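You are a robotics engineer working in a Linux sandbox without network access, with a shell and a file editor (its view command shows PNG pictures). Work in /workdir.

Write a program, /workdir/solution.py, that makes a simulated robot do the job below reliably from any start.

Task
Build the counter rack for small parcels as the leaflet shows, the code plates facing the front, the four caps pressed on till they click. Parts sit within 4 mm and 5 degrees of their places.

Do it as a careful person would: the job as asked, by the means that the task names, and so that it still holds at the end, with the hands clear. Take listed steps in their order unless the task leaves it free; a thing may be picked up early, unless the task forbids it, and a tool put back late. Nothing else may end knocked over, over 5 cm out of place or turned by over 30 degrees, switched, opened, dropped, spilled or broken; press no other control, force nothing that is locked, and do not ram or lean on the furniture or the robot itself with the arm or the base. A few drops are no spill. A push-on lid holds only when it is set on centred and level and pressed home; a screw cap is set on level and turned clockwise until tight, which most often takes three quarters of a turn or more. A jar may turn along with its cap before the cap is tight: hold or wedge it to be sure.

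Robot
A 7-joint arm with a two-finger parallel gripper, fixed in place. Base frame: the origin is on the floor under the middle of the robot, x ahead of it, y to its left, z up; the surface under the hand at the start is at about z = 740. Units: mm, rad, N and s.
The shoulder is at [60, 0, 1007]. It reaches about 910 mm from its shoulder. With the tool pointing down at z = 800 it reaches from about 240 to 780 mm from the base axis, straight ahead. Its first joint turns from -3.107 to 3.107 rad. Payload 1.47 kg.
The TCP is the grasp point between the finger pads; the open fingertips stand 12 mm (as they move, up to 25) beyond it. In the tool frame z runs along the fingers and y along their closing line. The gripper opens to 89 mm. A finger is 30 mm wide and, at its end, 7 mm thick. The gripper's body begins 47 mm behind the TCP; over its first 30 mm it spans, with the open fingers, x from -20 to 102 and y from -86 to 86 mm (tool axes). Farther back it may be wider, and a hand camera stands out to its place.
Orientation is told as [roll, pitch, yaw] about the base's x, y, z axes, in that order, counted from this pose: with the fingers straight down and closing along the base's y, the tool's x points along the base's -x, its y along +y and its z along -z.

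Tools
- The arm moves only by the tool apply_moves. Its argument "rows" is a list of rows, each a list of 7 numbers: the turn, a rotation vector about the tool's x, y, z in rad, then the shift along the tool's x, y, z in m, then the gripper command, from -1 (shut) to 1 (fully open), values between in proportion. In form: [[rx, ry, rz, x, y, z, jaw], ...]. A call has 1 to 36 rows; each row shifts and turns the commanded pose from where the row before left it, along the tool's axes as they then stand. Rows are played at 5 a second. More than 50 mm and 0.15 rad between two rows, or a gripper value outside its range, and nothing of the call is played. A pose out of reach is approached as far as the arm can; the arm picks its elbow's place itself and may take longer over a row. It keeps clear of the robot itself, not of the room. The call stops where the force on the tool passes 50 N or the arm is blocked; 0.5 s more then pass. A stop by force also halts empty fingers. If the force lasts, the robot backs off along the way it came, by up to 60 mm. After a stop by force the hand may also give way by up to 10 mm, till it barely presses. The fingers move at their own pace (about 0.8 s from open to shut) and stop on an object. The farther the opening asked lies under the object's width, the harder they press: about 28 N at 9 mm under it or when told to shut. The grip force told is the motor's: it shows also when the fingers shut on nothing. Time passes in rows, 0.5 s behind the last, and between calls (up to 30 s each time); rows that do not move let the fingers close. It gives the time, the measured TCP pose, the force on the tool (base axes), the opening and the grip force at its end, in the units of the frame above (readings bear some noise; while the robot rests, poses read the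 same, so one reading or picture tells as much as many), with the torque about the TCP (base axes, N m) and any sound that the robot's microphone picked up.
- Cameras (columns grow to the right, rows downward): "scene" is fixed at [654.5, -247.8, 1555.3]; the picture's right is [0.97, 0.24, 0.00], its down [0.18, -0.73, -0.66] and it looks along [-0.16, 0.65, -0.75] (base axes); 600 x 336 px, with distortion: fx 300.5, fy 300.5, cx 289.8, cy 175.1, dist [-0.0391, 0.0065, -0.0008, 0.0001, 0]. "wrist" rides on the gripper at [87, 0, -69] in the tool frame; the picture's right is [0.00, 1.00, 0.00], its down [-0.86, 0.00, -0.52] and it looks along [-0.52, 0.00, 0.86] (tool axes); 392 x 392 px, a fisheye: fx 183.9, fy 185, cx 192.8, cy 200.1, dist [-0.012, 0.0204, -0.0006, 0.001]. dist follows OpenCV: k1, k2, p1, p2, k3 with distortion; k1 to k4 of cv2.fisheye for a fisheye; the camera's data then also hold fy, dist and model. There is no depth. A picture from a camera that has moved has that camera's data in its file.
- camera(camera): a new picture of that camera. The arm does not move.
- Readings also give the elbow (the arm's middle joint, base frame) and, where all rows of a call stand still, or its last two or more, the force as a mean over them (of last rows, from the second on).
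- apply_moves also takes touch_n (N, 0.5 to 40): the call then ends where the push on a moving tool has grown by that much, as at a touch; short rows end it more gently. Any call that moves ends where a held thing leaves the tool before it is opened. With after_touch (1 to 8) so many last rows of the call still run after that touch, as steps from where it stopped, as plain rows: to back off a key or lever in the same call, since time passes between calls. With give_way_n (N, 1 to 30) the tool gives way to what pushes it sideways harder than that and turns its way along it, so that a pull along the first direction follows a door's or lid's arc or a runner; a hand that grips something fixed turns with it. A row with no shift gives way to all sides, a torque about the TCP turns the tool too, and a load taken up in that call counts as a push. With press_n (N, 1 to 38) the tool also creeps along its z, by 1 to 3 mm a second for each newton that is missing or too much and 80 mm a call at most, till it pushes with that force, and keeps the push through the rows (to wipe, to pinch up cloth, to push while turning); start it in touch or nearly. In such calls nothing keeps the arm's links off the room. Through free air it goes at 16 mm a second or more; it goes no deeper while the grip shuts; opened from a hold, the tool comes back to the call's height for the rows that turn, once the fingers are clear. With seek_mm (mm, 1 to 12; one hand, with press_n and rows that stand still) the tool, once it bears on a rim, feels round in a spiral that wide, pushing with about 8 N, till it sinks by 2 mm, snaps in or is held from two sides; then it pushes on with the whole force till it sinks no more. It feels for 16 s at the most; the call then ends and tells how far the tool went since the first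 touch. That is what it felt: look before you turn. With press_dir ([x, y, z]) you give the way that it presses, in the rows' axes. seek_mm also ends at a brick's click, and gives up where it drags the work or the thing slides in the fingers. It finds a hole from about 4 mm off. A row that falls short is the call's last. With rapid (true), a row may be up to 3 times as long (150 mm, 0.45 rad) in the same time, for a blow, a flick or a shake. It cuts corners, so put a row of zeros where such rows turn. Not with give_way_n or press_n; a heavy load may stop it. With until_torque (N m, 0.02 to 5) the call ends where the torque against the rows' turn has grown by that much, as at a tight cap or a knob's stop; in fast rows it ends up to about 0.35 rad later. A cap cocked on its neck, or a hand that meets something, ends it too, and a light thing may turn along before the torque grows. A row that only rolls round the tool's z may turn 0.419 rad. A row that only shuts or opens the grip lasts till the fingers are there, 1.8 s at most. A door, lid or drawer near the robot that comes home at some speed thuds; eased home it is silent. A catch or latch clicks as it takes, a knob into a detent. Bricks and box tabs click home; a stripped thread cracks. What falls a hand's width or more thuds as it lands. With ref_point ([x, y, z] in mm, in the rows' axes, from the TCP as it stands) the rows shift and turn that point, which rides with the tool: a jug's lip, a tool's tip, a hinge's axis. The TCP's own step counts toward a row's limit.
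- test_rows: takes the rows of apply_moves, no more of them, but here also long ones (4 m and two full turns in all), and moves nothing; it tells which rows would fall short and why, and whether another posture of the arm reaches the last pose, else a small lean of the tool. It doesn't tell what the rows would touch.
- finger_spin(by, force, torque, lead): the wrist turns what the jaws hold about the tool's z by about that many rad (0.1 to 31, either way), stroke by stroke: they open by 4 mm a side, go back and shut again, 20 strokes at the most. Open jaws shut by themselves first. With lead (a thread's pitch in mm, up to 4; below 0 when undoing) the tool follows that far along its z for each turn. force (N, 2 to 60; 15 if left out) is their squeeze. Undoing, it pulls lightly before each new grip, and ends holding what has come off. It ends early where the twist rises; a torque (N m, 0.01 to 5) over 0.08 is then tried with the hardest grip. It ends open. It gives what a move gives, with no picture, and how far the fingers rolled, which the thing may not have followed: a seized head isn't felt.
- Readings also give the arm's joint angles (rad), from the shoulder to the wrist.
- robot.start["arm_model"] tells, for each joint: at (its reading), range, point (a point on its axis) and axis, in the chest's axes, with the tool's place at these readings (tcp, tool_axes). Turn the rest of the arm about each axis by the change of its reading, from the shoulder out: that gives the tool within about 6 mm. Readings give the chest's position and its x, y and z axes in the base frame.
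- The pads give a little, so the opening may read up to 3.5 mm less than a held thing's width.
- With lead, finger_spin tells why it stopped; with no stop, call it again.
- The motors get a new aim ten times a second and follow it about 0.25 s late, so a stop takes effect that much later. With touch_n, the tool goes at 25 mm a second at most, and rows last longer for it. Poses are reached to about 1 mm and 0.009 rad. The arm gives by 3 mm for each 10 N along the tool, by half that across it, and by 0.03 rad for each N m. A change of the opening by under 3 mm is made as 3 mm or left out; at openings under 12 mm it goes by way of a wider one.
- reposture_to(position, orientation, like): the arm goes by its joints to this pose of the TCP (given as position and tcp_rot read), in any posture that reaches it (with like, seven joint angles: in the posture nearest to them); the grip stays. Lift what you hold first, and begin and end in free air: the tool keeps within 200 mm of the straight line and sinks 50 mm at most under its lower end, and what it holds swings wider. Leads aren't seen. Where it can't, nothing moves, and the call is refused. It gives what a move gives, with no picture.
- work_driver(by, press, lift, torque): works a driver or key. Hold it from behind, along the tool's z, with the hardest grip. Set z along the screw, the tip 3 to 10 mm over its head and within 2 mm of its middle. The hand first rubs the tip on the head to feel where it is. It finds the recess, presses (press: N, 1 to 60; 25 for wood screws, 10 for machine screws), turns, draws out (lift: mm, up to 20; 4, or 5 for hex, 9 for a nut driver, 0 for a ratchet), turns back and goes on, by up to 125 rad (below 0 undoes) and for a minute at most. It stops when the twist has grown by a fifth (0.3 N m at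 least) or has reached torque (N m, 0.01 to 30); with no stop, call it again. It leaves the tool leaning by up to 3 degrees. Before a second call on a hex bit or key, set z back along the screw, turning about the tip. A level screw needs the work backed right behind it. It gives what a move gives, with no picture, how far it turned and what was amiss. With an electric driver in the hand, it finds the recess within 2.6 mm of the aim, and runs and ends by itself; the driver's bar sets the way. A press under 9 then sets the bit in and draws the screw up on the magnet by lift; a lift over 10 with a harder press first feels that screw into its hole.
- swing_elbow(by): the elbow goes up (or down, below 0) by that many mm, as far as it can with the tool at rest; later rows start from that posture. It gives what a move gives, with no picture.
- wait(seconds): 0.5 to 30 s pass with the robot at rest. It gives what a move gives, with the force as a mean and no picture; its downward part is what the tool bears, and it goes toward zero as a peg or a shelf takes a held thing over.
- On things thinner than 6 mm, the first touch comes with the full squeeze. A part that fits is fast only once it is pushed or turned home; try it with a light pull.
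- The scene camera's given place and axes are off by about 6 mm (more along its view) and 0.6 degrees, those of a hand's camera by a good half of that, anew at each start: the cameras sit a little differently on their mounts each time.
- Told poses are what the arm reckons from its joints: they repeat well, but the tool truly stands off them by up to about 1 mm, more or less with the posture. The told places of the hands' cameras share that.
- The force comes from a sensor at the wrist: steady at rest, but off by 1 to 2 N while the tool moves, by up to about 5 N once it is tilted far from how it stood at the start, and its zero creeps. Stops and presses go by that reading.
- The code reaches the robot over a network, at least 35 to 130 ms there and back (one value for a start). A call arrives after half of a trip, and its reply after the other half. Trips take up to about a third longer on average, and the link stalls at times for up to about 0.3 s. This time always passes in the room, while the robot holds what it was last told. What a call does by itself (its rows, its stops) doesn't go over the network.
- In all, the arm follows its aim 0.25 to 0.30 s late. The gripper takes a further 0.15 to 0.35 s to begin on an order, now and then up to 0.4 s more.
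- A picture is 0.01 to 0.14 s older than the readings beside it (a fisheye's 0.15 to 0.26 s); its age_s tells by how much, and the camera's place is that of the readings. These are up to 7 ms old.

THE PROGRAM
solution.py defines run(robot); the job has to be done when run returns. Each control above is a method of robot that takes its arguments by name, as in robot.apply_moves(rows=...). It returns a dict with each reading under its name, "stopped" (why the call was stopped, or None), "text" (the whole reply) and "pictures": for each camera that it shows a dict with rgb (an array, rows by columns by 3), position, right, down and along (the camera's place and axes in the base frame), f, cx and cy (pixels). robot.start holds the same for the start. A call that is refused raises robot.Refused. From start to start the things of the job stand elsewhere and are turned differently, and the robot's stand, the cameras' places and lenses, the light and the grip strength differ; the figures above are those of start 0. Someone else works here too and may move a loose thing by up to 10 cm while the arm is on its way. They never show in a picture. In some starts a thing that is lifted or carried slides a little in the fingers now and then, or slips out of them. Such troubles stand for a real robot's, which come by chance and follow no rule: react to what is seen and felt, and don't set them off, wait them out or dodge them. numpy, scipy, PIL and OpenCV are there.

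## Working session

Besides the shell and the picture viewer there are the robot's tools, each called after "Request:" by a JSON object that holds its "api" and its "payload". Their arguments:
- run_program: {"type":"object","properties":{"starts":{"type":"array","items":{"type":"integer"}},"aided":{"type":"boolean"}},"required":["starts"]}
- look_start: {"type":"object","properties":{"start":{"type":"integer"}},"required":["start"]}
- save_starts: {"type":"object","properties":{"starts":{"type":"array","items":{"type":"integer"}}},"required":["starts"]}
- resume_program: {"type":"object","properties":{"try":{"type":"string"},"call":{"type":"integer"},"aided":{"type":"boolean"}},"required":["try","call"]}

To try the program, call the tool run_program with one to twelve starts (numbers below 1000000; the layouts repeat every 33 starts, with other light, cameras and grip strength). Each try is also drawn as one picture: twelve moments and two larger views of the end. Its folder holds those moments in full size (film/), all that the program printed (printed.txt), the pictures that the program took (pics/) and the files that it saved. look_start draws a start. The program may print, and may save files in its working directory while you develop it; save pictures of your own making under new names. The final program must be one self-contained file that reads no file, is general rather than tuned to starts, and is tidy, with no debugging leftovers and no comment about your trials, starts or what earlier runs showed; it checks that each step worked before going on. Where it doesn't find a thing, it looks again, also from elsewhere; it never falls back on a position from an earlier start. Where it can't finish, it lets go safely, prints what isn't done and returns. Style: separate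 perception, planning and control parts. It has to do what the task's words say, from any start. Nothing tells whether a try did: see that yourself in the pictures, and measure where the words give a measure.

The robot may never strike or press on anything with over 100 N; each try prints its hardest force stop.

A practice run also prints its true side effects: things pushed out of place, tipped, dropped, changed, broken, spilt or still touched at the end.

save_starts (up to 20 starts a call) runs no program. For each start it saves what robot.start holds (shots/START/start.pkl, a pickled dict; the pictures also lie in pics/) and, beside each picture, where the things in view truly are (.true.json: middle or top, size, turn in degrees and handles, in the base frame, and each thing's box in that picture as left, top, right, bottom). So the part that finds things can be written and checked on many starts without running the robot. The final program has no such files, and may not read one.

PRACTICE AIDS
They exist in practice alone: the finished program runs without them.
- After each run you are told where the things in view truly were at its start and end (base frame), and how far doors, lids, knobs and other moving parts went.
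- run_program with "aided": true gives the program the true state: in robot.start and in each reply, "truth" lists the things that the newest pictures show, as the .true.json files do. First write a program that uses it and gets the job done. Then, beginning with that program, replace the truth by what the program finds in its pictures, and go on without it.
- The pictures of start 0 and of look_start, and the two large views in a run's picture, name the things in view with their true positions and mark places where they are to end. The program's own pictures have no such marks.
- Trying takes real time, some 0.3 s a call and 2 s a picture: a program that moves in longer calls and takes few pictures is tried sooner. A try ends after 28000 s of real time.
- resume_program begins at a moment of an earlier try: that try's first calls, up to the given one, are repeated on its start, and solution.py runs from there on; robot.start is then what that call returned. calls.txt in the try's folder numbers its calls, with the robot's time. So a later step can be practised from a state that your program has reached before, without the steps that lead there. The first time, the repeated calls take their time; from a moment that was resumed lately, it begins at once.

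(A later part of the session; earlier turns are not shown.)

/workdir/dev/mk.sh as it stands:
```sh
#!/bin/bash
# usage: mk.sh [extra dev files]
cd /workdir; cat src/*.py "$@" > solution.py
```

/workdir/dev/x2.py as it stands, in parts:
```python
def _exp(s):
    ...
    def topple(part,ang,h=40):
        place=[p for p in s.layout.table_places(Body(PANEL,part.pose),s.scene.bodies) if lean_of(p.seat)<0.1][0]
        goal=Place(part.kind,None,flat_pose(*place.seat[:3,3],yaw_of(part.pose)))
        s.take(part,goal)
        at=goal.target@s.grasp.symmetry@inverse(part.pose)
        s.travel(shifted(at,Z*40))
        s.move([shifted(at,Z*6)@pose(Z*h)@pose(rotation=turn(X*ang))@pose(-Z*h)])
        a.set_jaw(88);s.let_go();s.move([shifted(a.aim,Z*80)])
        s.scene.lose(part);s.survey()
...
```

```bash
cd /workdir && cat src/60_planner.py
```

```text
# ======================================================================================
# Planning: grasps and routes
# ======================================================================================


class Relief:
    """The height of the highest thing over each spot, with everything widened by a margin."""

    CELL = 2.0

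    def __init__(self, bodies, margin, floor=TABLE_Z):
        self.top = np.full((MAP_SIZE[::-1] / self.CELL).astype(int), floor, np.float32)
        blocks = [corners for body in bodies if not body.held for corners in apply(body.pose, body.shape.corners)]
        for corners in sorted(blocks, key=lambda corners: corners[:, 2].max()):
            cells = np.rint((corners[:, :2] - MAP_CORNER) / self.CELL).astype(np.int32)
            cv2.fillConvexPoly(self.top, cv2.convexHull(cells), max(floor, corners[:, 2].max()))
        size = 2 * int(margin / self.CELL) + 1
        self.top = cv2.dilate(self.top, cv2.getStructuringElement(cv2.MORPH_ELLIPSE, (size, size)))

    def heights(self, points):
        """How far each point is over the relief."""
        return points[..., 2] - map_at(self.top, points)

    def clearance(self, tools, points=np.zeros((1, 3))):
        """The least height over the relief of points that ride on each of the tool poses."""
        tools = np.reshape(tools, (-1, 4, 4)).astype(np.float32)
        return float(self.heights((tools[:, :3, :3] @ points.T.astype(np.float32) + tools[:, :3, 3:]).swapaxes(1, 2)).min())

    def lifted(self, tool, points, room):
        """The tool pose raised, if need be, until the points have that much room under them."""
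        return shifted(tool, Z * max(0.0, room - self.clearance(tool, points)))


class Grasp:
    """One way to hold a part: a grip, taken so deep, from one side, with the hand tilted along the pads."""

    PAD = np.stack(np.meshgrid(np.linspace(-15, 15, 31), [0], np.arange(0.0, -70, -1)), -1).reshape(-1, 3)

    def __init__(self, grip, depth, flip, tilt):
        self.grip, self.depth, self.tilt = grip, depth, tilt
        slant, frame = turn(Y * tilt) @ FINGERS_DOWN, grip.at @ flat_pose(0, 0, 0, flip)
        tip = 15 * abs(np.sin(tilt)) - depth
        pad = self.PAD @ slant.T + Z * tip
        bite = pad[pad[:, 2] <= 0].mean(0)
        self.pads = frame @ pose(Z * bite[2], slant)
        self.tool = frame @ pose((-bite[0], 0, tip), slant) @ pose(-Z * fingertip_reach(grip.width))
        self.opening = self.release = self.place = self.symmetry = self.hold = None

    def between_pads(self, held):
        """A part's pose in the tool frame, centred and squared up as the flat pads leave it."""
        meant = inverse(self.tool) @ self.pads
        return nudged(meant, twist_between(meant, held @ self.pads) * [1, 0, 1, 0, 1, 0]) @ inverse(self.pads)

    def fouls(self, shape):
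        """Whether the hand, behind its fingers, would meet the part."""
        skin = hand_shape(30).skin
        points = apply(self.tool, skin[skin[:, 2] < -35])
        return ((points > shape.low - 6) & (points < shape.high + 6)).all(1).any()

    def withdrawn(self, at, room):
        """The tool drawn back along its fingers from a part at that pose, till they are clear of its top."""
        return at @ self.tool @ pose(-Z * (self.depth + room) / np.cos(self.tilt))

    def widest_opening(self, at, relief):
        """How far the fingers can open round a part at that pose and still come and go; None: not at all."""
        way = [between(at @ self.tool, self.withdrawn(at, 25), share) for share in (0, 0.25, 0.5, 1)]
        openings = (round(self.grip.width + room) for room in (22, 15, 9))
        return next((opening for opening in openings if relief.clearance(way, hand_shape(opening).skin) > 0.5), None)


@functools.cache
def grasps_at(grip, shape):
    grasps = (Grasp(grip, depth, flip, tilt) for depth in grip.depths for flip in (0, np.pi)
              for tilt in np.radians(range(-60, 61, 10)))
    return [grasp for grasp in grasps if not grasp.fouls(shape)]


class Transfer:
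    """The cheapest chain of grasps that takes a part to a goal, by way of places to rest it if need be.

    Each grasp has a cost at each pose of the part; reach and room are tested only where a chain counts on them.
    """

    STEEPEST, PER_MOVE, MOST_MOVES = np.radians(66), 3.0, 5

    def __init__(self, planner, part, grips, goal, rests, bodies):
        self.planner, self.part = planner, part
        others = [body for body in bodies if body is not part]
        self.tight, self.wide = Relief(others, 2), Relief(others, 8)
        self.grasps = [grasp for grip in grips for grasp in grasps_at(grip, part.shape)]
        self.stops = [(None, None)] + [(place, symmetry) for place in (goal, *rests) for symmetry in part.kind.symmetries]
        self.poses = np.array([part.pose] + [place.target @ symmetry for place, symmetry in self.stops[1:]])
        self.goals = np.array([place is goal for place, _ in self.stops])
        self.own = np.array([abs(g.tilt) + (g.grip.depths[0] - g.depth) / 10 + (g.grip not in part.kind.grips)
                             + np.linalg.norm(g.grip.at[:2, 3]) / 30 for g in self.grasps]) + self.PER_MOVE
        tools = self.poses[:, None] @ np.array([grasp.tool for grasp in self.grasps])
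        slant = np.arccos(np.clip(-tools[..., 2, 2], -1, 1))
        self.costs = np.where(slant < self.STEEPEST, slant + 4 * (slant - 0.8).clip(0), np.inf)
        for failed in planner.failures:
            self.costs[0] += [2.0 * (np.dot(gap(failed, tool), (1 / 15, 3)) < 1) for tool in tools[0]]
        self.reach_tested, self.openings = set(), {}

    def chain(self):
        """The cost and the (stop, grasp, next stop) of each move of the cheapest chain, as far as is known."""
        left, choices = np.where(self.goals, 0.0, np.inf), []
        for _ in range(self.MOST_MOVES):
            onward = self.costs[1:] + left[1:, None]
            total = self.costs + self.own + onward.min(0)
            choices.append((total.argmin(1), 1 + onward.argmin(0)))
            left = np.where(self.goals, 0.0, total.min(1))
        stop, moves = 0, []
        for grasps, stops in reversed(choices):
            if np.isfinite(left[0]) and not self.goals[stop]:
                moves.append((stop, grasps[stop], stops[grasps[stop]]))
                stop = moves[-1][2]
        return left[0], moves

    def test_reach(self, stop):
        at, usable = self.poses[stop], np.flatnonzero(np.isfinite(self.costs[stop]))
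        lifted = shifted(at, Z * self.planner.rise(self.part.shape, at, self.wide))
        self.costs[stop, usable] += self.planner.strain([[at @ g.tool, lifted @ g.tool, g.withdrawn(at, Planner.HOVER)]
                                                         for g in (self.grasps[i] for i in usable)]).max(1)
        self.reach_tested.add(stop)

    def test_room(self, stop, index):
        grasp = self.grasps[index]
        opening = grasp.widest_opening(self.poses[stop], self.tight)
        self.costs[stop, index] += (22 + grasp.grip.width - opening) / 20 if opening else np.inf
        self.openings[stop, index] = opening

    def solve(self):
        """The chain's cost and its first grasp, with the place that it leads to; no grasp if there is no chain."""
        while True:
            cost, moves = self.chain()
            uses = [(stop, index) for first, index, second in moves for stop in (first, second)]
            unreached = [stop for stop, _ in uses if stop not in self.reach_tested]
            untested = [use for use in uses if use not in self.openings]
            if unreached:
                self.test_reach(unreached[0])
            elif untested:
                self.test_room(*untested[0])
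            elif not moves:
                return np.inf, None
            else:
                grasp = copy.copy(self.grasps[moves[0][1]])
                grasp.opening, grasp.release = (self.openings[use] for use in uses[:2])
                grasp.place, grasp.symmetry = self.stops[moves[0][2]]
                return cost, grasp


class Planner:
    """Chooses grasps and routes that are within reach and keep clear of the scene."""

    HOVER = 45.0

    def __init__(self, kinematics):
        self.kinematics, self.failures = kinematics, []

    def strain(self, tools):
        """A cost for each pose that grows towards the arm's limits, and is infinite beyond them."""
        tools = np.asarray(tools)
        joints, _, spare = self.kinematics.solve(tools.reshape(-1, 4, 4))
        roll = np.abs(joints[:, 6])
        cost = (30 - spare).clip(0) / 20 + 0.1 * roll + 3 * (roll - 2.2).clip(0) + 4 * (0.25 - joints[:, 5]).clip(0, 0.4)
        return np.where((spare > 4) & (roll < 2.75), cost, np.inf).reshape(tools.shape[:-2])

    @staticmethod
    def rise(shape, at, relief):
        """How far over that pose a shape is clear of everything."""
        return max(14.0, 6 - relief.clearance(at, shape.skin))

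    def grasp(self, part, grips, goal, bodies, rests=()):
        return Transfer(self, part, grips, goal, rests, bodies).solve()

    def redirect(self, grasp, rests, bodies):
        """Makes a grasp lead to the handiest of the places; returns whether it can reach any."""
        relief, stops = Relief(bodies, 2), [(place, symmetry) for place in rests for symmetry in place.kind.symmetries]
        for place, symmetry in sorted(stops, key=lambda stop: round((stop[0].target @ stop[1] @ grasp.tool)[2, 2], 1)):
            at = place.target @ symmetry
            opening = grasp.widest_opening(at, relief)
            if opening and np.isfinite(self.strain([at @ grasp.tool, grasp.withdrawn(at, self.HOVER)])).all():
                grasp.place, grasp.symmetry, grasp.release = place, symmetry, opening
                return True
        return False

    def state(self, tool):
        """Bearing, radius and height about the shoulder; the hand's yaw from that bearing, its pitch and roll."""
        bearing = self.kinematics.bearing(tool)
        yaw, pitch, roll = Rotation.from_matrix(tool[:3, :3] @ FINGERS_DOWN).as_euler("ZYX")
        radius = np.linalg.norm((tool[:3, 3] - self.kinematics.shoulder)[:2])
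        return np.array([bearing, radius, tool[2, 3], (yaw - bearing) % (2 * np.pi), pitch, roll])

    def tools(self, states):
        bearing, radius, height, yaw, pitch, roll = np.atleast_2d(states).T
        tools = np.tile(np.eye(4), (len(bearing), 1, 1))
        tools[:, :3, :3] = Rotation.from_euler("ZYX", np.c_[yaw + bearing, pitch, roll]).as_matrix() @ FINGERS_DOWN
        tools[:, :3, 3] = np.c_[radius * np.cos(bearing), radius * np.sin(bearing), height]
        tools[:, :2, 3] += self.kinematics.shoulder[:2]
        return tools

    @staticmethod
    def length(a, b):
        """The way between two states in mm, a turn counting as the way made in the same time."""
        step = b - a
        shift = np.linalg.norm([step[0] * max(a[1], b[1]), step[1], step[2]])
        return max(shift, 300 * np.linalg.norm([step[0] + step[3], step[4], step[5]]))

    def leg(self, a, b, step):
        return self.tools(np.linspace(a, b, int(self.length(a, b) / step) + 2))

    def passable(self, a, b, relief, points, room, start):
        """Whether a leg is clear, and in reach once away from the start; a plumb leg is as clear as its lower end."""
        plumb = np.allclose(np.delete(a, 2), np.delete(b, 2))
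        if not plumb and relief.clearance(self.leg(a, b, 16), points) < room:
            return False
        tools = self.leg(a, b, 60)
        joints, links, spare = self.kinematics.solve(tools)
        forearm = np.linspace(links[:, 3], links[:, 4], 6).reshape(-1, 3)
        allowed = (spare > 2) & (np.abs(joints[:, 6]) < 2.95) | (np.abs(tools - start).max((1, 2)) < 1)
        return allowed.all() and relief.clearance(np.eye(4), forearm) > 60

    def route(self, start, goal, bodies, points):
        """Legs of tool poses from start to goal for a hand made of these points, or None."""
        ends = self.state(start), self.state(goal)
        vias = [[np.r_[end[0], end[1] - inward, height, end[3:]] for inward in (0, 50, 110, 180, 260)
                 for height in [end[2], end[2] + 15] + [h for h in range(860, 1160, 35) if h > end[2] + 20]
                 if inward == 0 or end[1] - inward > 300] for end in ends]
        pairs = sorted(itertools.product(*(range(len(v)) for v in vias)), key=lambda pair: sum(
            self.length(a, b) for a, b in itertools.pairwise([ends[0], vias[0][pair[0]], vias[1][pair[1]], ends[1]])))
        for margin in (24, 12, 4):
            relief = Relief(bodies, margin, TABLE_Z + 2.2 * margin)
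            room = 0.6 * margin

            @functools.cache
            def usable(side, index):
                via = vias[side][index]
                return (relief.clearance(self.tools(via), points) >= room
                        and self.passable(ends[side], via, relief, points, room, start))

            for i, j in pairs:
                if usable(0, i) and usable(1, j) and self.passable(vias[0][i], vias[1][j], relief, points, room, start):
                    corners = [ends[0], vias[0][i], vias[1][j], ends[1]]
                    return [list(self.leg(a, b, 16 + margin)[1:]) for a, b in itertools.pairwise(corners)
                            if self.length(a, b) > 0.1]
        return None
```

```bash
cd /workdir && cat src/42_hunt.py src/45_scene.py
```

```text
# ======================================================================================
# Perception: the search for a part that may lie anyhow
# ======================================================================================

FACES_UP = [turn(vector * QUARTER) for vector in (0 * X, 2 * X, *SIDES)]


def levelled(rotation):
    """The nearest rotation with one face straight up."""
    axis = np.abs(rotation[2]).argmax()
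    up = rotation[:, axis] * np.sign(rotation[2, axis])
    return turn(unit(np.cross(up, Z)) * np.arccos(min(up[2], 1))) @ rotation


def likeness(seen, meant):
    """How well a tone passes for another under other light; strong colours vary the most."""
    miss = seen - meant
    brighter = miss.mean(-1)
    square = miss.var(-1) + (0.15 * (np.abs(brighter) - 0.45).clip(0)) ** 2
    return (1 + square / (0.02 + 0.25 * meant.std(-1)) ** 2) ** -1.5


class Trace:
    """Where a view shows a part's colour that the known bodies do not account for (+1), or another colour (-1)."""

    def __init__(self, view, kind, bodies, table):
        self.view, self.eye = view, view.camera[:3, 3]
        size = view.image.shape[1::-1]
        self.pixels = np.stack(np.meshgrid(*(np.arange(0.5, length, 2) for length in size)), -1)
        rays = view.rays(self.pixels)
        depth, colour, owner = (a.reshape(*rays.shape[:2], *a.shape[1:])
                                for a in view.render([*bodies, view.hand], self.eye + rays.reshape(-1, 3)))
        beyond = (owner < 0) & (map_at(table, self.eye + rays * depth[..., None]) == 0)
        blind = cv2.dilate((beyond | (owner == len(bodies)) | ~view.shows(self.pixels)).astype(np.uint8), np.ones((7, 7)))

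        seen, meant = tone(cv2.GaussianBlur(view.image, (0, 0), 0.7)), tone(colour)
        excess, cast = view.sample(self.pixels, seen) - meant, np.zeros((len(bodies) + 2, 3), np.float32)
        for index in np.unique(owner):
            pixels = (owner == index) & (blind == 0)
            cast[index] = np.median(excess[pixels], axis=0) if pixels.sum() > 600 else cast[-1]
        behind = cv2.resize(meant + cast[owner], size, interpolation=cv2.INTER_NEAREST)
        other = np.max([likeness(seen, np.roll(behind, step, (0, 1))) for step in itertools.product((-2, 0, 2), repeat=2)], 0)
        own, *trim = (likeness(seen, tone(0.85 * np.array(c)) + cast[-1]) for c in dict.fromkeys(c for _, c in kind.shape.blocks))
        other = other.clip(0.1)
        own = np.max([own, *np.minimum(trim, other)], 0) if trim else own

        trust = np.array([0.4 if body.kind is LEAFLET else 1.0 for body in bodies] + [0, 1])[owner] * (1 - blind)
        trace = (own - other) / (own + other)
        self.layers = np.dstack([np.minimum(trace, trace * cv2.resize(trust, size)) * cv2.resize(1 - blind, size),
                                 cv2.resize(depth, size)]).astype(np.float32)

    def at(self, points):
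        """The trace at points in space; nought where they are hidden."""
        trace, depth = np.moveaxis(self.view.sample(self.view.project(points), self.layers), -1, 0)
        return trace * (np.linalg.norm(points - self.eye, axis=-1) < depth + 5)

    def weight(self, points):
        return self.view.shows(self.view.project(points)) / ((points - self.eye) ** 2).sum(-1)

    def spots(self, random, around, radius):
        """Points near a place, along the lines of sight of the stronger traces."""
        trace, depth = self.view.sample(self.pixels, self.layers).reshape(-1, 2).T
        rays, reach = self.view.rays(self.pixels.reshape(-1, 2)[trace > 0.15]), depth[trace > 0.15, None] - np.geomspace(2, 220, 30)
        spots = (self.eye + rays[:, None] * reach[..., None]).reshape(-1, 3)
        return random.permutation(spots[np.linalg.norm((spots - around)[:, :2], axis=1) < radius])[:10000]


class Hunt:
    """Finds how a part lies: first by the traces that it covers in several views, then by its edges."""

    SEEDS, CLIMBERS, STEPS, ROUNDS, FINALISTS = 4000, 60, 50, 16, 6

    def __init__(self, views, kind, bodies, table):
        self.views, self.kind, self.shape, self.bodies = views, kind, kind.shape, bodies
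        self.relief = Relief(bodies, 4)
        self.traces = [Trace(view, kind, bodies, table) for view in views]
        self.levers = 1.5 * np.sqrt((self.shape.core ** 2).mean(0) @ (1 - np.eye(3)))
        self.random = np.random.default_rng(0)

    def blend(self, values, points):
        """The mean of one value for each view, the views that are near the points counting most."""
        weights = np.array([trace.weight(points) for trace in self.traces])
        return (np.array(values) * weights).sum(0) / (weights.sum(0) + 2e-6)

    def scores(self, middles, rotations):
        """How much trace the part covers in each pose, less a toll for sinking into the table or floating."""
        points = middles[..., None, :] + self.shape.core @ np.swapaxes(rotations, -1, -2)
        faces, covered = unit(1 / (self.shape.high - self.shape.low)), []
        for trace in self.traces:
            sight = unit(middles - trace.eye)[..., None, :] @ rotations
            covered.append(trace.at(points).mean(-1) * (np.abs(sight[..., 0, :]) @ faces + 0.5) / 1.5)
        sunk = (TABLE_Z - points[..., 2].min(-1)).clip(0)
        afloat = (self.relief.heights(points).min(-1) - 6).clip(0)
        return self.blend(covered, middles) - 0.03 * sunk - 0.004 * afloat

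    def seeds(self, spots):
        """Poses of all sorts that each cover a strong trace."""
        random, count = self.random, self.SEEDS
        odds = self.blend([trace.at(spots) for trace in self.traces], spots).clip(0.01) ** 2
        leans = random.normal(size=(count, 3)) * random.choice([0, 0.3], (count, 1))
        rotations = turn(np.outer(random.uniform(-np.pi, np.pi, count), Z)) @ turn(leans) @ random.choice(FACES_UP, count)
        inner = rotations @ random.choice(self.shape.core, count)[..., None]
        return random.choice(spots, count, p=odds / odds.sum()) - inner[..., 0], rotations

    def distinct(self, middles, rotations, apart, count):
        """The best of the poses, such that no two take up nearly the same room."""
        stretch = (rotations * (self.shape.high - self.shape.low) / 2) @ rotations.swapaxes(1, 2)
        marks, order, kept = np.c_[middles, stretch.reshape(-1, 9)], np.argsort(-self.scores(middles, rotations)), []
        while len(order) and len(kept) < count:
            kept.append(order[0])
            order = order[np.linalg.norm(marks[order] - marks[order[0]], axis=1) > apart]
        return middles[kept], rotations[kept]

    def climb(self, middles, rotations):
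        """Betters each pose by random steps that grow ever smaller."""
        rows = np.arange(len(middles))
        for spread in np.geomspace(10, 0.6, self.ROUNDS):
            steps = self.random.normal(size=(len(rows), self.STEPS, 6)) * spread
            steps *= self.random.random(steps.shape) < 0.45
            steps[:, 0] = 0
            moved = middles[:, None] + (rotations[:, None] @ steps[..., :3, None])[..., 0]
            turned = rotations[:, None] @ turn((steps[..., 3:] / self.levers).reshape(-1, 3)).reshape(len(rows), -1, 3, 3)
            best = self.scores(moved, turned).argmax(1)
            middles, rotations = moved[rows, best], turned[rows, best]
        return middles, rotations

    def judge(self, at, spread):
        """The merit of a pose and the part in it, once it is fitted to the edges."""
        part = Body(self.kind, at)
        views = nearest_views(self.views, part, 4)
        freedom = Freedom([part], np.r_[1, 1, 1, 1 / self.levers] * spread, pose(self.shape.middle))
        sweep(views, self.bodies, freedom)
        share = fit(views, self.bodies, [freedom], windows=(4.0, 2.5, 1.5))[0]
        return share + self.scores(part.middle, part.pose[:3, :3]), part

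    def parts(self, around, radius, likely):
        """The (merit, part) found within a radius of a point or in some likely poses, the best first."""
        starts = [(apply(at, self.shape.middle), at[:3, :3]) for at in likely]
        starts = [start for start in starts if np.linalg.norm((start[0] - around)[:2]) < radius and self.scores(*start) > -0.1]
        spots = np.concatenate([trace.spots(self.random, around, radius) for trace in self.traces])
        if len(spots):
            climbed = self.climb(*self.distinct(*self.seeds(spots), self.shape.size / 6, self.CLIMBERS))
            for middle, rotation in zip(*self.distinct(*climbed, self.shape.size / 10, self.FINALISTS)):
                starts += [(middle, rotation), (middle, levelled(rotation))]
        return sorted((self.judge(pose(*start) @ pose(-self.shape.middle), 2.0) for start in starts),
                      key=lambda entry: -entry[0])

    def right_way_round(self, found, last):
        """The merit and the part, flipped as suits the pictures and, unless it fell far, the pose that it last had."""
        flips = self.kind.flips
        part = max((self.judge(found.pose @ flip, 0.8) for flip in flips), key=lambda entry: entry[0])[1]
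        upright = np.array([(part.pose @ flip)[:3, 2] @ last.pose[:3, 2] for flip in flips])
        part.leads = (upright[0] - upright) * (0.1 + np.exp(-abs(last.middle[2] - part.middle[2]) / 40))
        weigh_flips(nearest_views(self.views, part, 4), self.bodies, part)
        merit, fitted = self.judge(part.pose, 0.8)
        part.pose = fitted.pose
        return merit, part

# ======================================================================================
# Perception: where everything is
# ======================================================================================

ON_TABLE = flat_pose(0, 0, TABLE_Z)
HALF_TURN = flat_pose(0, 0, 0, np.pi)
STANDING = (1.5, 1.5, 0.5, 0.001, 0.001, 0.008)
SETTLED = (0.3, 0.3, 0.3, 0.001, 0.001, 0.002)
SEATED = (1.0, 1.0, 0.7, 0.008, 0.008, 0.008)
IN_SLOT = (1.5, 1.5, 0.4, 0.015, 0.015, 0.015)
GRIPPED = (0.8, 0.3, 0.8, 0.003, 0.005, 0.003)
SLID = (0.8, 0.3, 1.2, 0.003, 0.025, 0.003)
GOOD_SHARE = 0.36


def play(body):
    """The spread and the pivot of a thing that was last seen from afar: it stays on what bears it."""
    if body.carrier:
        return IN_SLOT, np.eye(4)
    yaw = yaw_of(body.pose) if abs(body.pose[2, 0]) < 0.7 else yaw_of(body.pose @ flat_pose(0, 0, 0, QUARTER))
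    pivot = inverse(body.pose) @ flat_pose(*body.middle, yaw)
    radius = np.linalg.norm(apply(inverse(pivot), body.shape.corners)[..., :2], axis=-1).max()
    if body.kind is PANEL:
        return (4.0, 4.0, 5.0, 0.06, 0.06, 0.025), pivot
    return (4.0, 4.0, 0.2, 0.001, 0.001, np.clip(5 / radius, 0.025, 0.3)), pivot


def nearest_views(views, body, count=2):
    """The views that show the body largest."""
    def size(view):
        points = apply(body.pose, body.shape.edge_points[::5])
        seen = view.shows(view.project(points)) & (view.render([view.hand], points)[2] < 0)
        return seen.mean() / np.linalg.norm(body.middle - view.camera[:3, 3])
    return sorted(views, key=size, reverse=True)[:count]


def telling_share(view, scene, part, way):
    """The share of a held part's edges that the picture confirms, among those that a slide that way would move."""
    outline = Outline(view, part, scene)
    if not len(outline):
        return 0.0
    outline.match(1.5)
    motion = np.abs(outline.linearise()[1][:, :3] @ (way @ part.pose[:3, :3]))
    weight = outline.weight * np.minimum(motion / 0.5, 1) ** 2
    return (weight * outline.strength * np.exp(-(outline.offset / 0.9) ** 2)).sum() / (weight.sum() + 0.1)


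def bite_of(part, grasp, down):
    """How far a held part can slide down before it leaves the fingertips."""
    tips = np.array([(x, 0, fingertip_reach(grasp.grip.width)) for x in (-15, 15)])
    return (tips @ down).max() - (apply(part.pose, part.shape.corners) @ down).min()


def refine_held(view, scene, part, grasp):
    """Fits the held part where it was, unless the picture clearly shows that it slid; returns how far it slid."""
    before, down = grasp.hold, unit(-view.tool[2, :3] * [1, 0, 1])
    part.pose, slid = before, (before @ grasp.tool)[:3, 3] @ down
    slides = np.arange(min(0.0, 1.5 - slid), min(bite_of(part, grasp, down), 48), 3.0)
    fits = []
    for slide, spread, handicap in [(0.0, GRIPPED, 0.0)] + [(slide, SLID, 0.17) for slide in slides]:
        part.pose = shifted(before, down * slide)
        refine([view], scene, [part], spread, grasp.pads)
        fits.append((telling_share(view, scene, part, down) - handicap, part.pose))
        if fits[0][0] > 0.5:
            break
    part.pose = max(fits, key=lambda entry: entry[0])[1]
    if part.pose is not fits[0][1]:
        grasp.hold = grasp.between_pads(part.pose)
    return ((part.pose - before) @ grasp.pads)[:3, 3] @ down


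class Scene:
    """The bodies on the table, as far as the pictures have shown them."""

    def __init__(self):
        self.bodies, self.table, self.last_seen = [], None, {}

    def of(self, kind):
        return [body for body in self.bodies if body.kind is kind]

    def without(self, *bodies):
        return [body for body in self.bodies if body not in bodies]

    def load(self, carrier):
        return [body for body in self.bodies if body.carrier is carrier]

    def loose(self):
        """The parts that lie on their own."""
        return [body for body in self.load(None) if body.kind in KIT and not body.held]

    def move(self, body, at):
        """Puts a body, with all that it carries, at a pose."""
        for part in self.load(body):
            part.pose = at @ inverse(body.pose) @ part.pose
        body.pose = at

    def track(self, views, body, spread=None):
        """Fits a body with its load near where it was; returns whether the pictures show it there."""
        before, (usual, pivot) = body.pose, play(body)
        confirmed = refine(views, self.bodies, [body] + self.load(body), spread or usual, pivot) >= GOOD_SHARE
        if not confirmed:
            self.move(body, before)
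        return confirmed

    def judge(self, views, kind, at):
        """The share and the bodies of a thing, with what it comes with, fitted near that pose."""
        body = Body(kind, at)
        bodies = [body] + [Body(part, at @ place, carrier=body) for part, place in CONTENTS.get(kind, [])]
        views = nearest_views(views, body)
        if kind is PANEL:
            refine(views, self.bodies, bodies, *play(body))
        return refine(views, self.bodies, bodies, *play(body)), bodies

    def find(self, top, kind, wanted=1):
        """Adds up to so many things of a kind from the map; returns how many it found."""
        rest = shifted(ON_TABLE, Z * 10) if kind is PANEL else ON_TABLE
        turns = {BASE: (0, np.pi), FRONT_BEAM: (0, np.pi), REAR_BEAM: (0, np.pi), STAND: (0, np.pi / 2)}.get(kind, (0,))
        judged, found = [], []
        for score, start in top.candidates(kind, rest, 2 * wanted + 1, self.bodies):
            for angle in turns:
                share, bodies = self.judge(top.views, kind, start @ flat_pose(0, 0, 0, angle))
                judged.append((share + score, share, bodies))
            if wanted == 1 and max(entry[1] for entry in judged) > 0.6:
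                break
        for _, share, bodies in sorted(judged, key=lambda entry: -entry[0]):
            if share >= GOOD_SHARE and len(found) < wanted and all(gap(bodies[0].pose, at)[0] > 20 for at in found):
                found.append(bodies[0].pose)
                bodies[0].leads[2:3] = 0
                self.bodies += bodies
        return len(found)

    def find_again(self, top, body):
        """Finds a known holder with its load, where it was or where it has been moved; returns whether it did."""
        before = body.pose
        starts = [min((at @ flat_pose(0, 0, 0, k * np.pi / 2) for k in range(4)), key=lambda at: gap(at, before)[1])
                  for _, at in top.candidates(body.kind, ON_TABLE, 3, self.without(body, *self.load(body)))]
        for start in [before] + starts:
            self.move(body, start)
            if self.track(nearest_views(top.views, body), body):
                return True
        self.move(body, before)
        return False

    def find_holders(self, top):
        """Finds the base, the leaflet, the tray and the stand; returns the kinds that were not seen."""
        return [kind for kind in HOLDERS
                if not (self.find_again(top, self.of(kind)[0]) if self.of(kind) else self.find(top, kind))]

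    def missing(self):
        """One entry for each part of the kit whose place is not known."""
        return [kind for kind, count in KIT.items() for _ in range(count - len(self.of(kind)))]

    def find_parts(self, top):
        """Finds the parts that stand on the table as they came."""
        for kind in dict.fromkeys(self.missing()):
            self.find(top, kind, self.missing().count(kind))

    def lose(self, part):
        """Takes a part out of the scene, but remembers how it last stood."""
        self.bodies.remove(part)
        self.last_seen[part.kind] = part

    def confirm_loose(self, top):
        """Forgets the loose parts that are no longer where they were, and adds the panel's trestle once it is bare."""
        for part in self.loose():
            before = part.pose
            if not self.track(nearest_views(top.views, part), part):
                self.lose(part)
            elif gap(before, part.pose)[0] < 2:
                part.pose = before
        if not self.of(TRESTLE):
            self.find(top, TRESTLE)

    def read_plates(self, view, tray):
        """Adds the plates in the tray's pockets, each with the colour and the facing that the picture shows."""
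        plates = []
        for x, y in TRAY_POCKETS:
            options = [Body(kind, tray.pose @ flat_pose(x, y, TRAY_DECK, yaw), carrier=tray)
                       for kind in (GREEN_PLATE, PURPLE_PLATE) for yaw in (0, np.pi)]
            plates.append(min(options, key=lambda plate: colour_miss(view, self.bodies, plate)))
        if plates[0].kind is not plates[1].kind:
            self.bodies += plates
        return plates[0].kind is not plates[1].kind
```

```bash
cd /workdir && sed -i 's/place=\[p for p in s.layout.table_places(Body(PANEL,part.pose),s.scene.bodies) if lean_of(p.seat)<0.1\]\[0\]/place=[p for p in s.layout.table_places(Body(DIVIDER,part.pose),s.scene.bodies) if lean_of(p.seat)>1][0];place.seat[2,3]=740/' dev/x2.py && dev/mk.sh dev/dbg.py && echo ok
```

```text
ok
```

Request:
{"api": "run_program", "payload": {"starts": [0,5,11,17,18,20]}}

```text
start 0: the program ran to its end; ended at 738 s after 362 calls; force stops 0; side effects: none; picture: runs/029_start0/film.png
truly, at the start (base frame, mm): rack base middle [470.0, 412.0, 762.0], turned -47.0 degrees; rack post middle [343.0, 644.0, 833.0], turned -45.0 degrees; rack post middle [380.0, 607.0, 833.0], turned -45.0 degrees; rack post middle [303.0, 605.0, 833.0], turned -45.0 degrees; rack post middle [340.0, 568.0, 833.0], turned -45.0 degrees; front beam middle [316.0, 242.0, 753.0], turned -51.0 degrees; rear beam middle [371.0, 281.0, 753.0], turned -44.0 degrees; shelf panel middle [178.0, 525.0, 764.0], turned 45.0 degrees; wire back middle [282.0, 821.0, 766.0], turned 61.0 degrees; shelf divider middle [628.0, 277.0, 768.0], turned -45.0 degrees; shelf divider middle [656.0, 249.0, 768.0], turned -45.0 degrees; shelf divider middle [684.0, 221.0, 768.0], turned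 -45.0 degrees; shelf divider middle [713.0, 192.0, 768.0], turned -45.0 degrees; shelf divider middle [741.0, 164.0, 768.0], turned -45.0 degrees; code plate middle [566.0, 176.0, 763.0], turned -45.0 degrees; code plate middle [640.0, 103.0, 763.0], turned -45.0 degrees
truly, at the end (base frame, mm): rack base middle [470.0, 412.0, 762.0], turned -47.0 degrees; rack post middle [600.0, 362.0, 843.0], turned -47.0 degrees; rack post middle [431.0, 546.0, 843.0], turned -47.0 degrees; rack post middle [510.0, 278.0, 844.0], turned -47.0 degrees; rack post middle [340.0, 462.0, 844.0], turned -47.0 degrees; front beam middle [424.0, 368.0, 853.0], turned -47.0 degrees; rear beam middle [515.0, 454.0, 853.0], turned 133.0 degrees; shelf panel middle [470.0, 412.0, 865.0], turned -47.0 degrees; wire back middle [516.0, 454.0, 892.0], turned 133.0 degrees; shelf divider middle [508.0, 371.0, 779.0], turned -47.0 degrees; shelf divider middle [444.0, 440.0, 887.0], turned -47.0 degrees; shelf divider middle [496.0, 385.0, 887.0], turned -47.0 degrees; code plate middle [416.0, 361.0, 774.0], turned -47.0 degrees; code plate middle [417.0, 362.0, 861.0], turned -47.0 degrees; post cap middle [340.0, 462.0, 929.0], turned -47.0 degrees; post cap middle [431.0, 545.0, 928.0], turned -47.0 degrees
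seated 19 calls 363 cpu 146 troubles ['slid green code plate 3']

start 5: the program ran to its end; ended at 605 s after 244 calls; force stops 0; side effects: none; picture: runs/029_start5/film.png
truly, at the start (base frame, mm): rack base middle [489.0, 418.0, 762.0], turned -46.0 degrees; rack post middle [343.0, 644.0, 833.0], turned -45.0 degrees; rack post middle [380.0, 607.0, 833.0], turned -45.0 degrees; rack post middle [303.0, 605.0, 833.0], turned -45.0 degrees; rack post middle [340.0, 568.0, 833.0], turned -45.0 degrees; front beam middle [353.0, 248.0, 753.0], turned -39.0 degrees; rear beam middle [416.0, 304.0, 753.0], turned 132.0 degrees; shelf panel middle [199.0, 508.0, 764.0], turned -131.0 degrees; wire back middle [66.0, 649.0, 766.0], turned -130.0 degrees; shelf divider middle [628.0, 277.0, 768.0], turned -45.0 degrees; shelf divider middle [656.0, 249.0, 768.0], turned -45.0 degrees; shelf divider middle [684.0, 221.0, 768.0], turned -45.0 degrees; shelf divider middle [713.0, 192.0, 768.0], turned -45.0 degrees; shelf divider middle [741.0, 164.0, 768.0], turned -45.0 degrees; code plate middle [566.0, 176.0, 763.0], turned -45.0 degrees; code plate middle [640.0, 103.0, 763.0], turned -45.0 degrees
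truly, at the end (base frame, mm): rack base middle [489.0, 418.0, 762.0], turned -46.0 degrees; rack post middle [343.0, 644.0, 833.0], turned -45.0 degrees; rack post middle [380.0, 607.0, 833.0], turned -45.0 degrees; rack post middle [303.0, 605.0, 833.0], turned -45.0 degrees; rack post middle [340.0, 568.0, 833.0], turned -45.0 degrees; front beam middle [353.0, 248.0, 753.0], turned -39.0 degrees; rear beam middle [416.0, 304.0, 753.0], turned 132.0 degrees; shelf panel middle [199.0, 508.0, 764.0], turned -131.0 degrees; wire back middle [66.0, 649.0, 766.0], turned -130.0 degrees; shelf divider middle [450.0, 458.0, 779.0], turned -46.0 degrees; shelf divider middle [612.0, 313.0, 753.0], turned -46.0 degrees; shelf divider middle [684.0, 221.0, 768.0], turned -45.0 degrees; shelf divider middle [713.0, 192.0, 768.0], turned -45.0 degrees; shelf divider middle [741.0, 164.0, 768.0], turned -45.0 degrees; code plate middle [436.0, 367.0, 774.0], turned -46.0 degrees; code plate middle [640.0, 103.0, 763.0], turned -45.0 degrees
seated 2 calls 245 cpu 267 troubles ['divider slipped out of the fingers', 'divider cannot be gripped where it is', 'divider cannot be gripped where it is', 'divider cannot be gripped where it is', 'divider cannot be gripped where it is', 'divider cannot be gripped where it is', 'divider cannot be gripped where it is', 'divider cannot be gripped where it is', 'divider cannot be gripped where it is', 'divider cannot be gripped where it is', 'divider cannot be gripped where it is', 'divider cannot be gripped where it is']

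start 11: the program ran to its end; ended at 1844 s after 578 calls; force stops 0; side effects: none; picture: runs/029_start11/film.png
truly, at the start (base frame, mm): rack base middle [488.0, 432.0, 762.0], turned -50.0 degrees; rack post middle [343.0, 644.0, 833.0], turned -45.0 degrees; rack post middle [380.0, 607.0, 833.0], turned -45.0 degrees; rack post middle [303.0, 605.0, 833.0], turned -45.0 degrees; rack post middle [340.0, 568.0, 833.0], turned -45.0 degrees; front beam middle [298.0, 261.0, 753.0], turned -51.0 degrees; rear beam middle [395.0, 296.0, 753.0], turned 130.0 degrees; shelf panel middle [121.0, 471.0, 763.0], turned 144.0 degrees; wire back middle [272.0, 756.0, 766.0], turned 58.0 degrees; shelf divider middle [628.0, 277.0, 768.0], turned -45.0 degrees; shelf divider middle [656.0, 249.0, 768.0], turned -45.0 degrees; shelf divider middle [684.0, 221.0, 768.0], turned -45.0 degrees; shelf divider middle [713.0, 192.0, 768.0], turned -45.0 degrees; shelf divider middle [741.0, 164.0, 768.0], turned -45.0 degrees; code plate middle [566.0, 176.0, 763.0], turned -45.0 degrees; code plate middle [640.0, 103.0, 763.0], turned -45.0 degrees
truly, at the end (base frame, mm): rack base middle [488.0, 432.0, 762.0], turned -50.0 degrees; rack post middle [343.0, 644.0, 833.0], turned -45.0 degrees; rack post middle [380.0, 607.0, 833.0], turned -45.0 degrees; rack post middle [303.0, 605.0, 833.0], turned -45.0 degrees; rack post middle [340.0, 568.0, 833.0], turned -45.0 degrees; front beam middle [298.0, 261.0, 753.0], turned -51.0 degrees; rear beam middle [395.0, 296.0, 753.0], turned 130.0 degrees; shelf panel middle [121.0, 471.0, 763.0], turned 144.0 degrees; wire back middle [272.0, 756.0, 766.0], turned 58.0 degrees; shelf divider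 middle [525.0, 410.0, 765.0], turned 130.0 degrees; shelf divider middle [656.0, 249.0, 768.0], turned -45.0 degrees; shelf divider middle [684.0, 221.0, 768.0], turned -45.0 degrees; shelf divider middle [713.0, 192.0, 768.0], turned -45.0 degrees; shelf divider middle [741.0, 164.0, 768.0], turned -45.0 degrees; code plate middle [432.0, 385.0, 774.0], turned -50.0 degrees; code plate middle [640.0, 103.0, 763.0], turned -45.0 degrees
seated 1 calls 579 cpu 754 troubles ['divider slipped out of the fingers', 'divider cannot be gripped where it is', 'divider cannot be gripped where it is', 'divider cannot be gripped where it is', 'divider cannot be gripped where it is', 'divider cannot be gripped where it is', 'divider cannot be gripped where it is', 'divider cannot be gripped where it is', 'divider cannot be gripped where it is', 'divider cannot be gripped where it is', 'divider cannot be gripped where it is', 'divider cannot be gripped where it is']

start 17: the program ran to its end; ended at 2584 s after 889 calls; force stops 0; side effects: none; picture: runs/029_start17/film.png
truly, at the start (base frame, mm): rack base middle [380.0, 397.0, 762.0], turned -47.0 degrees; rack post middle [272.0, 644.0, 833.0], turned -45.0 degrees; rack post middle [309.0, 607.0, 833.0], turned -45.0 degrees; rack post middle [233.0, 605.0, 833.0], turned -45.0 degrees; rack post middle [269.0, 568.0, 833.0], turned -45.0 degrees; front beam middle [241.0, 284.0, 753.0], turned -49.0 degrees; rear beam middle [302.0, 308.0, 753.0], turned 135.0 degrees; shelf panel middle [107.0, 525.0, 764.0], turned 45.0 degrees; wire back middle [102.0, 675.0, 766.0], turned 39.0 degrees; shelf divider middle [557.0, 277.0, 768.0], turned -45.0 degrees; shelf divider middle [585.0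, 249.0, 768.0], turned -45.0 degrees; shelf divider middle [614.0, 221.0, 768.0], turned -45.0 degrees; shelf divider middle [642.0, 192.0, 768.0], turned -45.0 degrees; shelf divider middle [670.0, 164.0, 768.0], turned -45.0 degrees; code plate middle [496.0, 176.0, 763.0], turned -45.0 degrees; code plate middle [569.0, 103.0, 763.0], turned -45.0 degrees
truly, at the end (base frame, mm): rack base middle [380.0, 397.0, 762.0], turned -47.0 degrees; rack post middle [272.0, 644.0, 833.0], turned -45.0 degrees; rack post middle [309.0, 607.0, 833.0], turned -45.0 degrees; rack post middle [362.0, 508.0, 843.0], turned -47.0 degrees; rack post middle [249.0, 446.0, 843.0], turned -47.0 degrees; front beam middle [241.0, 284.0, 753.0], turned -49.0 degrees; rear beam middle [302.0, 308.0, 753.0], turned 135.0 degrees; shelf panel middle [107.0, 525.0, 764.0], turned 45.0 degrees; wire back middle [102.0, 675.0, 766.0], turned 39.0 degrees; shelf divider middle [341.0, 438.0, 779.0], turned -47.0 degrees; shelf divider middle [379.0, 396.0, 779.0], turned -47.0 degrees; shelf divider middle [418.0, 356.0, 779.0], turned -47.0 degrees; shelf divider middle [642.0, 192.0, 768.0], turned -45.0 degrees; shelf divider middle [670.0, 164.0, 768.0], turned -45.0 degrees; code plate middle [325.0, 346.0, 774.0], turned -47.0 degrees; code plate middle [569.0, 103.0, 763.0], turned -45.0 degrees
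seated 5 calls 890 cpu 881 troubles ['green code plate slipped out of the fing', 'arm was stopped: out of reach', 'posture', 'slid post 25', 'post slipped out of the fingers', 'st was not found', 'st was not found', 'st was not found', 'st was not found', 'st was not found', 'st was not found', 'st was not found']

start 18: the program ran to its end; ended at 894 s after 416 calls; force stops 0; side effects: none; picture: runs/029_start18/film.png
truly, at the start (base frame, mm): rack base middle [522.0, 261.0, 762.0], turned -44.0 degrees; rack post middle [414.0, 503.0, 833.0], turned -45.0 degrees; rack post middle [450.0, 466.0, 833.0], turned -45.0 degrees; rack post middle [374.0, 463.0, 833.0], turned -45.0 degrees; rack post middle [411.0, 426.0, 833.0], turned -45.0 degrees; front beam middle [377.0, 117.0, 753.0], turned -49.0 degrees; rear beam middle [435.0, 159.0, 753.0], turned 138.0 degrees; shelf panel middle [249.0, 383.0, 764.0], turned 45.0 degrees; wire back middle [393.0, 647.0, 766.0], turned -127.0 degrees; shelf divider middle [699.0, 136.0, 768.0], turned -45.0 degrees; shelf divider middle [727.0, 107.0, 768.0], turned -45.0 degrees; shelf divider middle [755.0, 79.0, 768.0], turned -45.0 degrees; shelf divider middle [783.0, 51.0, 768.0], turned -45.0 degrees; shelf divider middle [812.0, 23.0, 768.0], turned -45.0 degrees; code plate middle [637.0, 35.0, 763.0], turned -45.0 degrees; code plate middle [711.0, -39.0, 763.0], turned -45.0 degrees
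truly, at the end (base frame, mm): rack base middle [522.0, 261.0, 762.0], turned -44.0 degrees; rack post middle [654.0, 218.0, 843.0], turned -44.0 degrees; rack post middle [475.0, 392.0, 843.0], turned -44.0 degrees; rack post middle [568.0, 129.0, 843.0], turned -44.0 degrees; rack post middle [389.0, 303.0, 843.0], turned -44.0 degrees; front beam middle [477.0, 214.0, 853.0], turned -44.0 degrees; rear beam middle [565.0, 305.0, 853.0], turned 136.0 degrees; shelf panel middle [522.0, 260.0, 865.0], turned -44.0 degrees; wire back middle [565.0, 306.0, 892.0], turned 136.0 degrees; shelf divider middle [495.0, 287.0, 887.0], turned -44.0 degrees; shelf divider middle [550.0, 234.0, 887.0], turned -44.0 degrees; code plate middle [470.0, 208.0, 774.0], turned -44.0 degrees; code plate middle [471.0, 207.0, 861.0], turned -44.0 degrees; post cap middle [389.0, 303.0, 928.0], turned -44.0 degrees; post cap middle [568.0, 129.0, 928.0], turned 46.0 degrees; post cap middle [654.0, 218.0, 928.0], turned 46.0 degrees
seated 19 calls 417 cpu 204 troubles ['slid divider 10', 'slid divider 18', 'divider slipped out of the fingers', 'posture', 'slid wire back 10']

start 20: the program ran to its end; ended at 742 s after 359 calls; force stops 0; side effects: none; picture: runs/029_start20/film.png
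truly, at the start (base frame, mm): rack base middle [559.0, 324.0, 762.0], turned 139.0 degrees; rack post middle [414.0, 573.0, 833.0], turned -45.0 degrees; rack post middle [450.0, 537.0, 833.0], turned -45.0 degrees; rack post middle [374.0, 534.0, 833.0], turned -45.0 degrees; rack post middle [411.0, 497.0, 833.0], turned -45.0 degrees; front beam middle [359.0, 241.0, 753.0], turned 130.0 degrees; rear beam middle [458.0, 239.0, 753.0], turned 136.0 degrees; shelf panel middle [226.0, 436.0, 764.0], turned -133.0 degrees; wire back middle [357.0, 713.0, 766.0], turned -106.0 degrees; shelf divider middle [699.0, 206.0, 768.0], turned -45.0 degrees; shelf divider middle [727.0, 178.0, 768.0], turned -45.0 degrees; shelf divider middle [755.0, 150.0, 768.0], turned -45.0 degrees; shelf divider middle [783.0, 122.0, 768.0], turned -45.0 degrees; shelf divider middle [812.0, 93.0, 768.0], turned -45.0 degrees; code plate middle [637.0, 105.0, 763.0], turned -45.0 degrees; code plate middle [711.0, 32.0, 763.0], turned -45.0 degrees
truly, at the end (base frame, mm): rack base middle [559.0, 324.0, 762.0], turned 139.0 degrees; rack post middle [424.0, 359.0, 843.0], turned -41.0 degrees; rack post middle [505.0, 452.0, 843.0], turned -41.0 degrees; rack post middle [613.0, 195.0, 843.0], turned -41.0 degrees; rack post middle [694.0, 289.0, 843.0], turned -41.0 degrees; front beam middle [601.0, 372.0, 853.0], turned 139.0 degrees; rear beam middle [519.0, 277.0, 853.0], turned -41.0 degrees; shelf panel middle [559.0, 324.0, 865.0], turned 139.0 degrees; wire back middle [518.0, 277.0, 892.0], turned 139.0 degrees; shelf divider middle [602.0, 287.0, 779.0], turned -41.0 degrees; shelf divider middle [559.0, 324.0, 779.0], turned -41.0 degrees; shelf divider middle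 [517.0, 360.0, 779.0], turned -41.0 degrees; shelf divider middle [588.0, 299.0, 887.0], turned -41.0 degrees; shelf divider middle [531.0, 349.0, 887.0], turned -41.0 degrees; code plate middle [606.0, 378.0, 861.0], turned 139.0 degrees; post cap middle [613.0, 195.0, 928.0], turned -41.0 degrees
seated 19 calls 360 cpu 148 troubles ['slid purple code plate 6']
```

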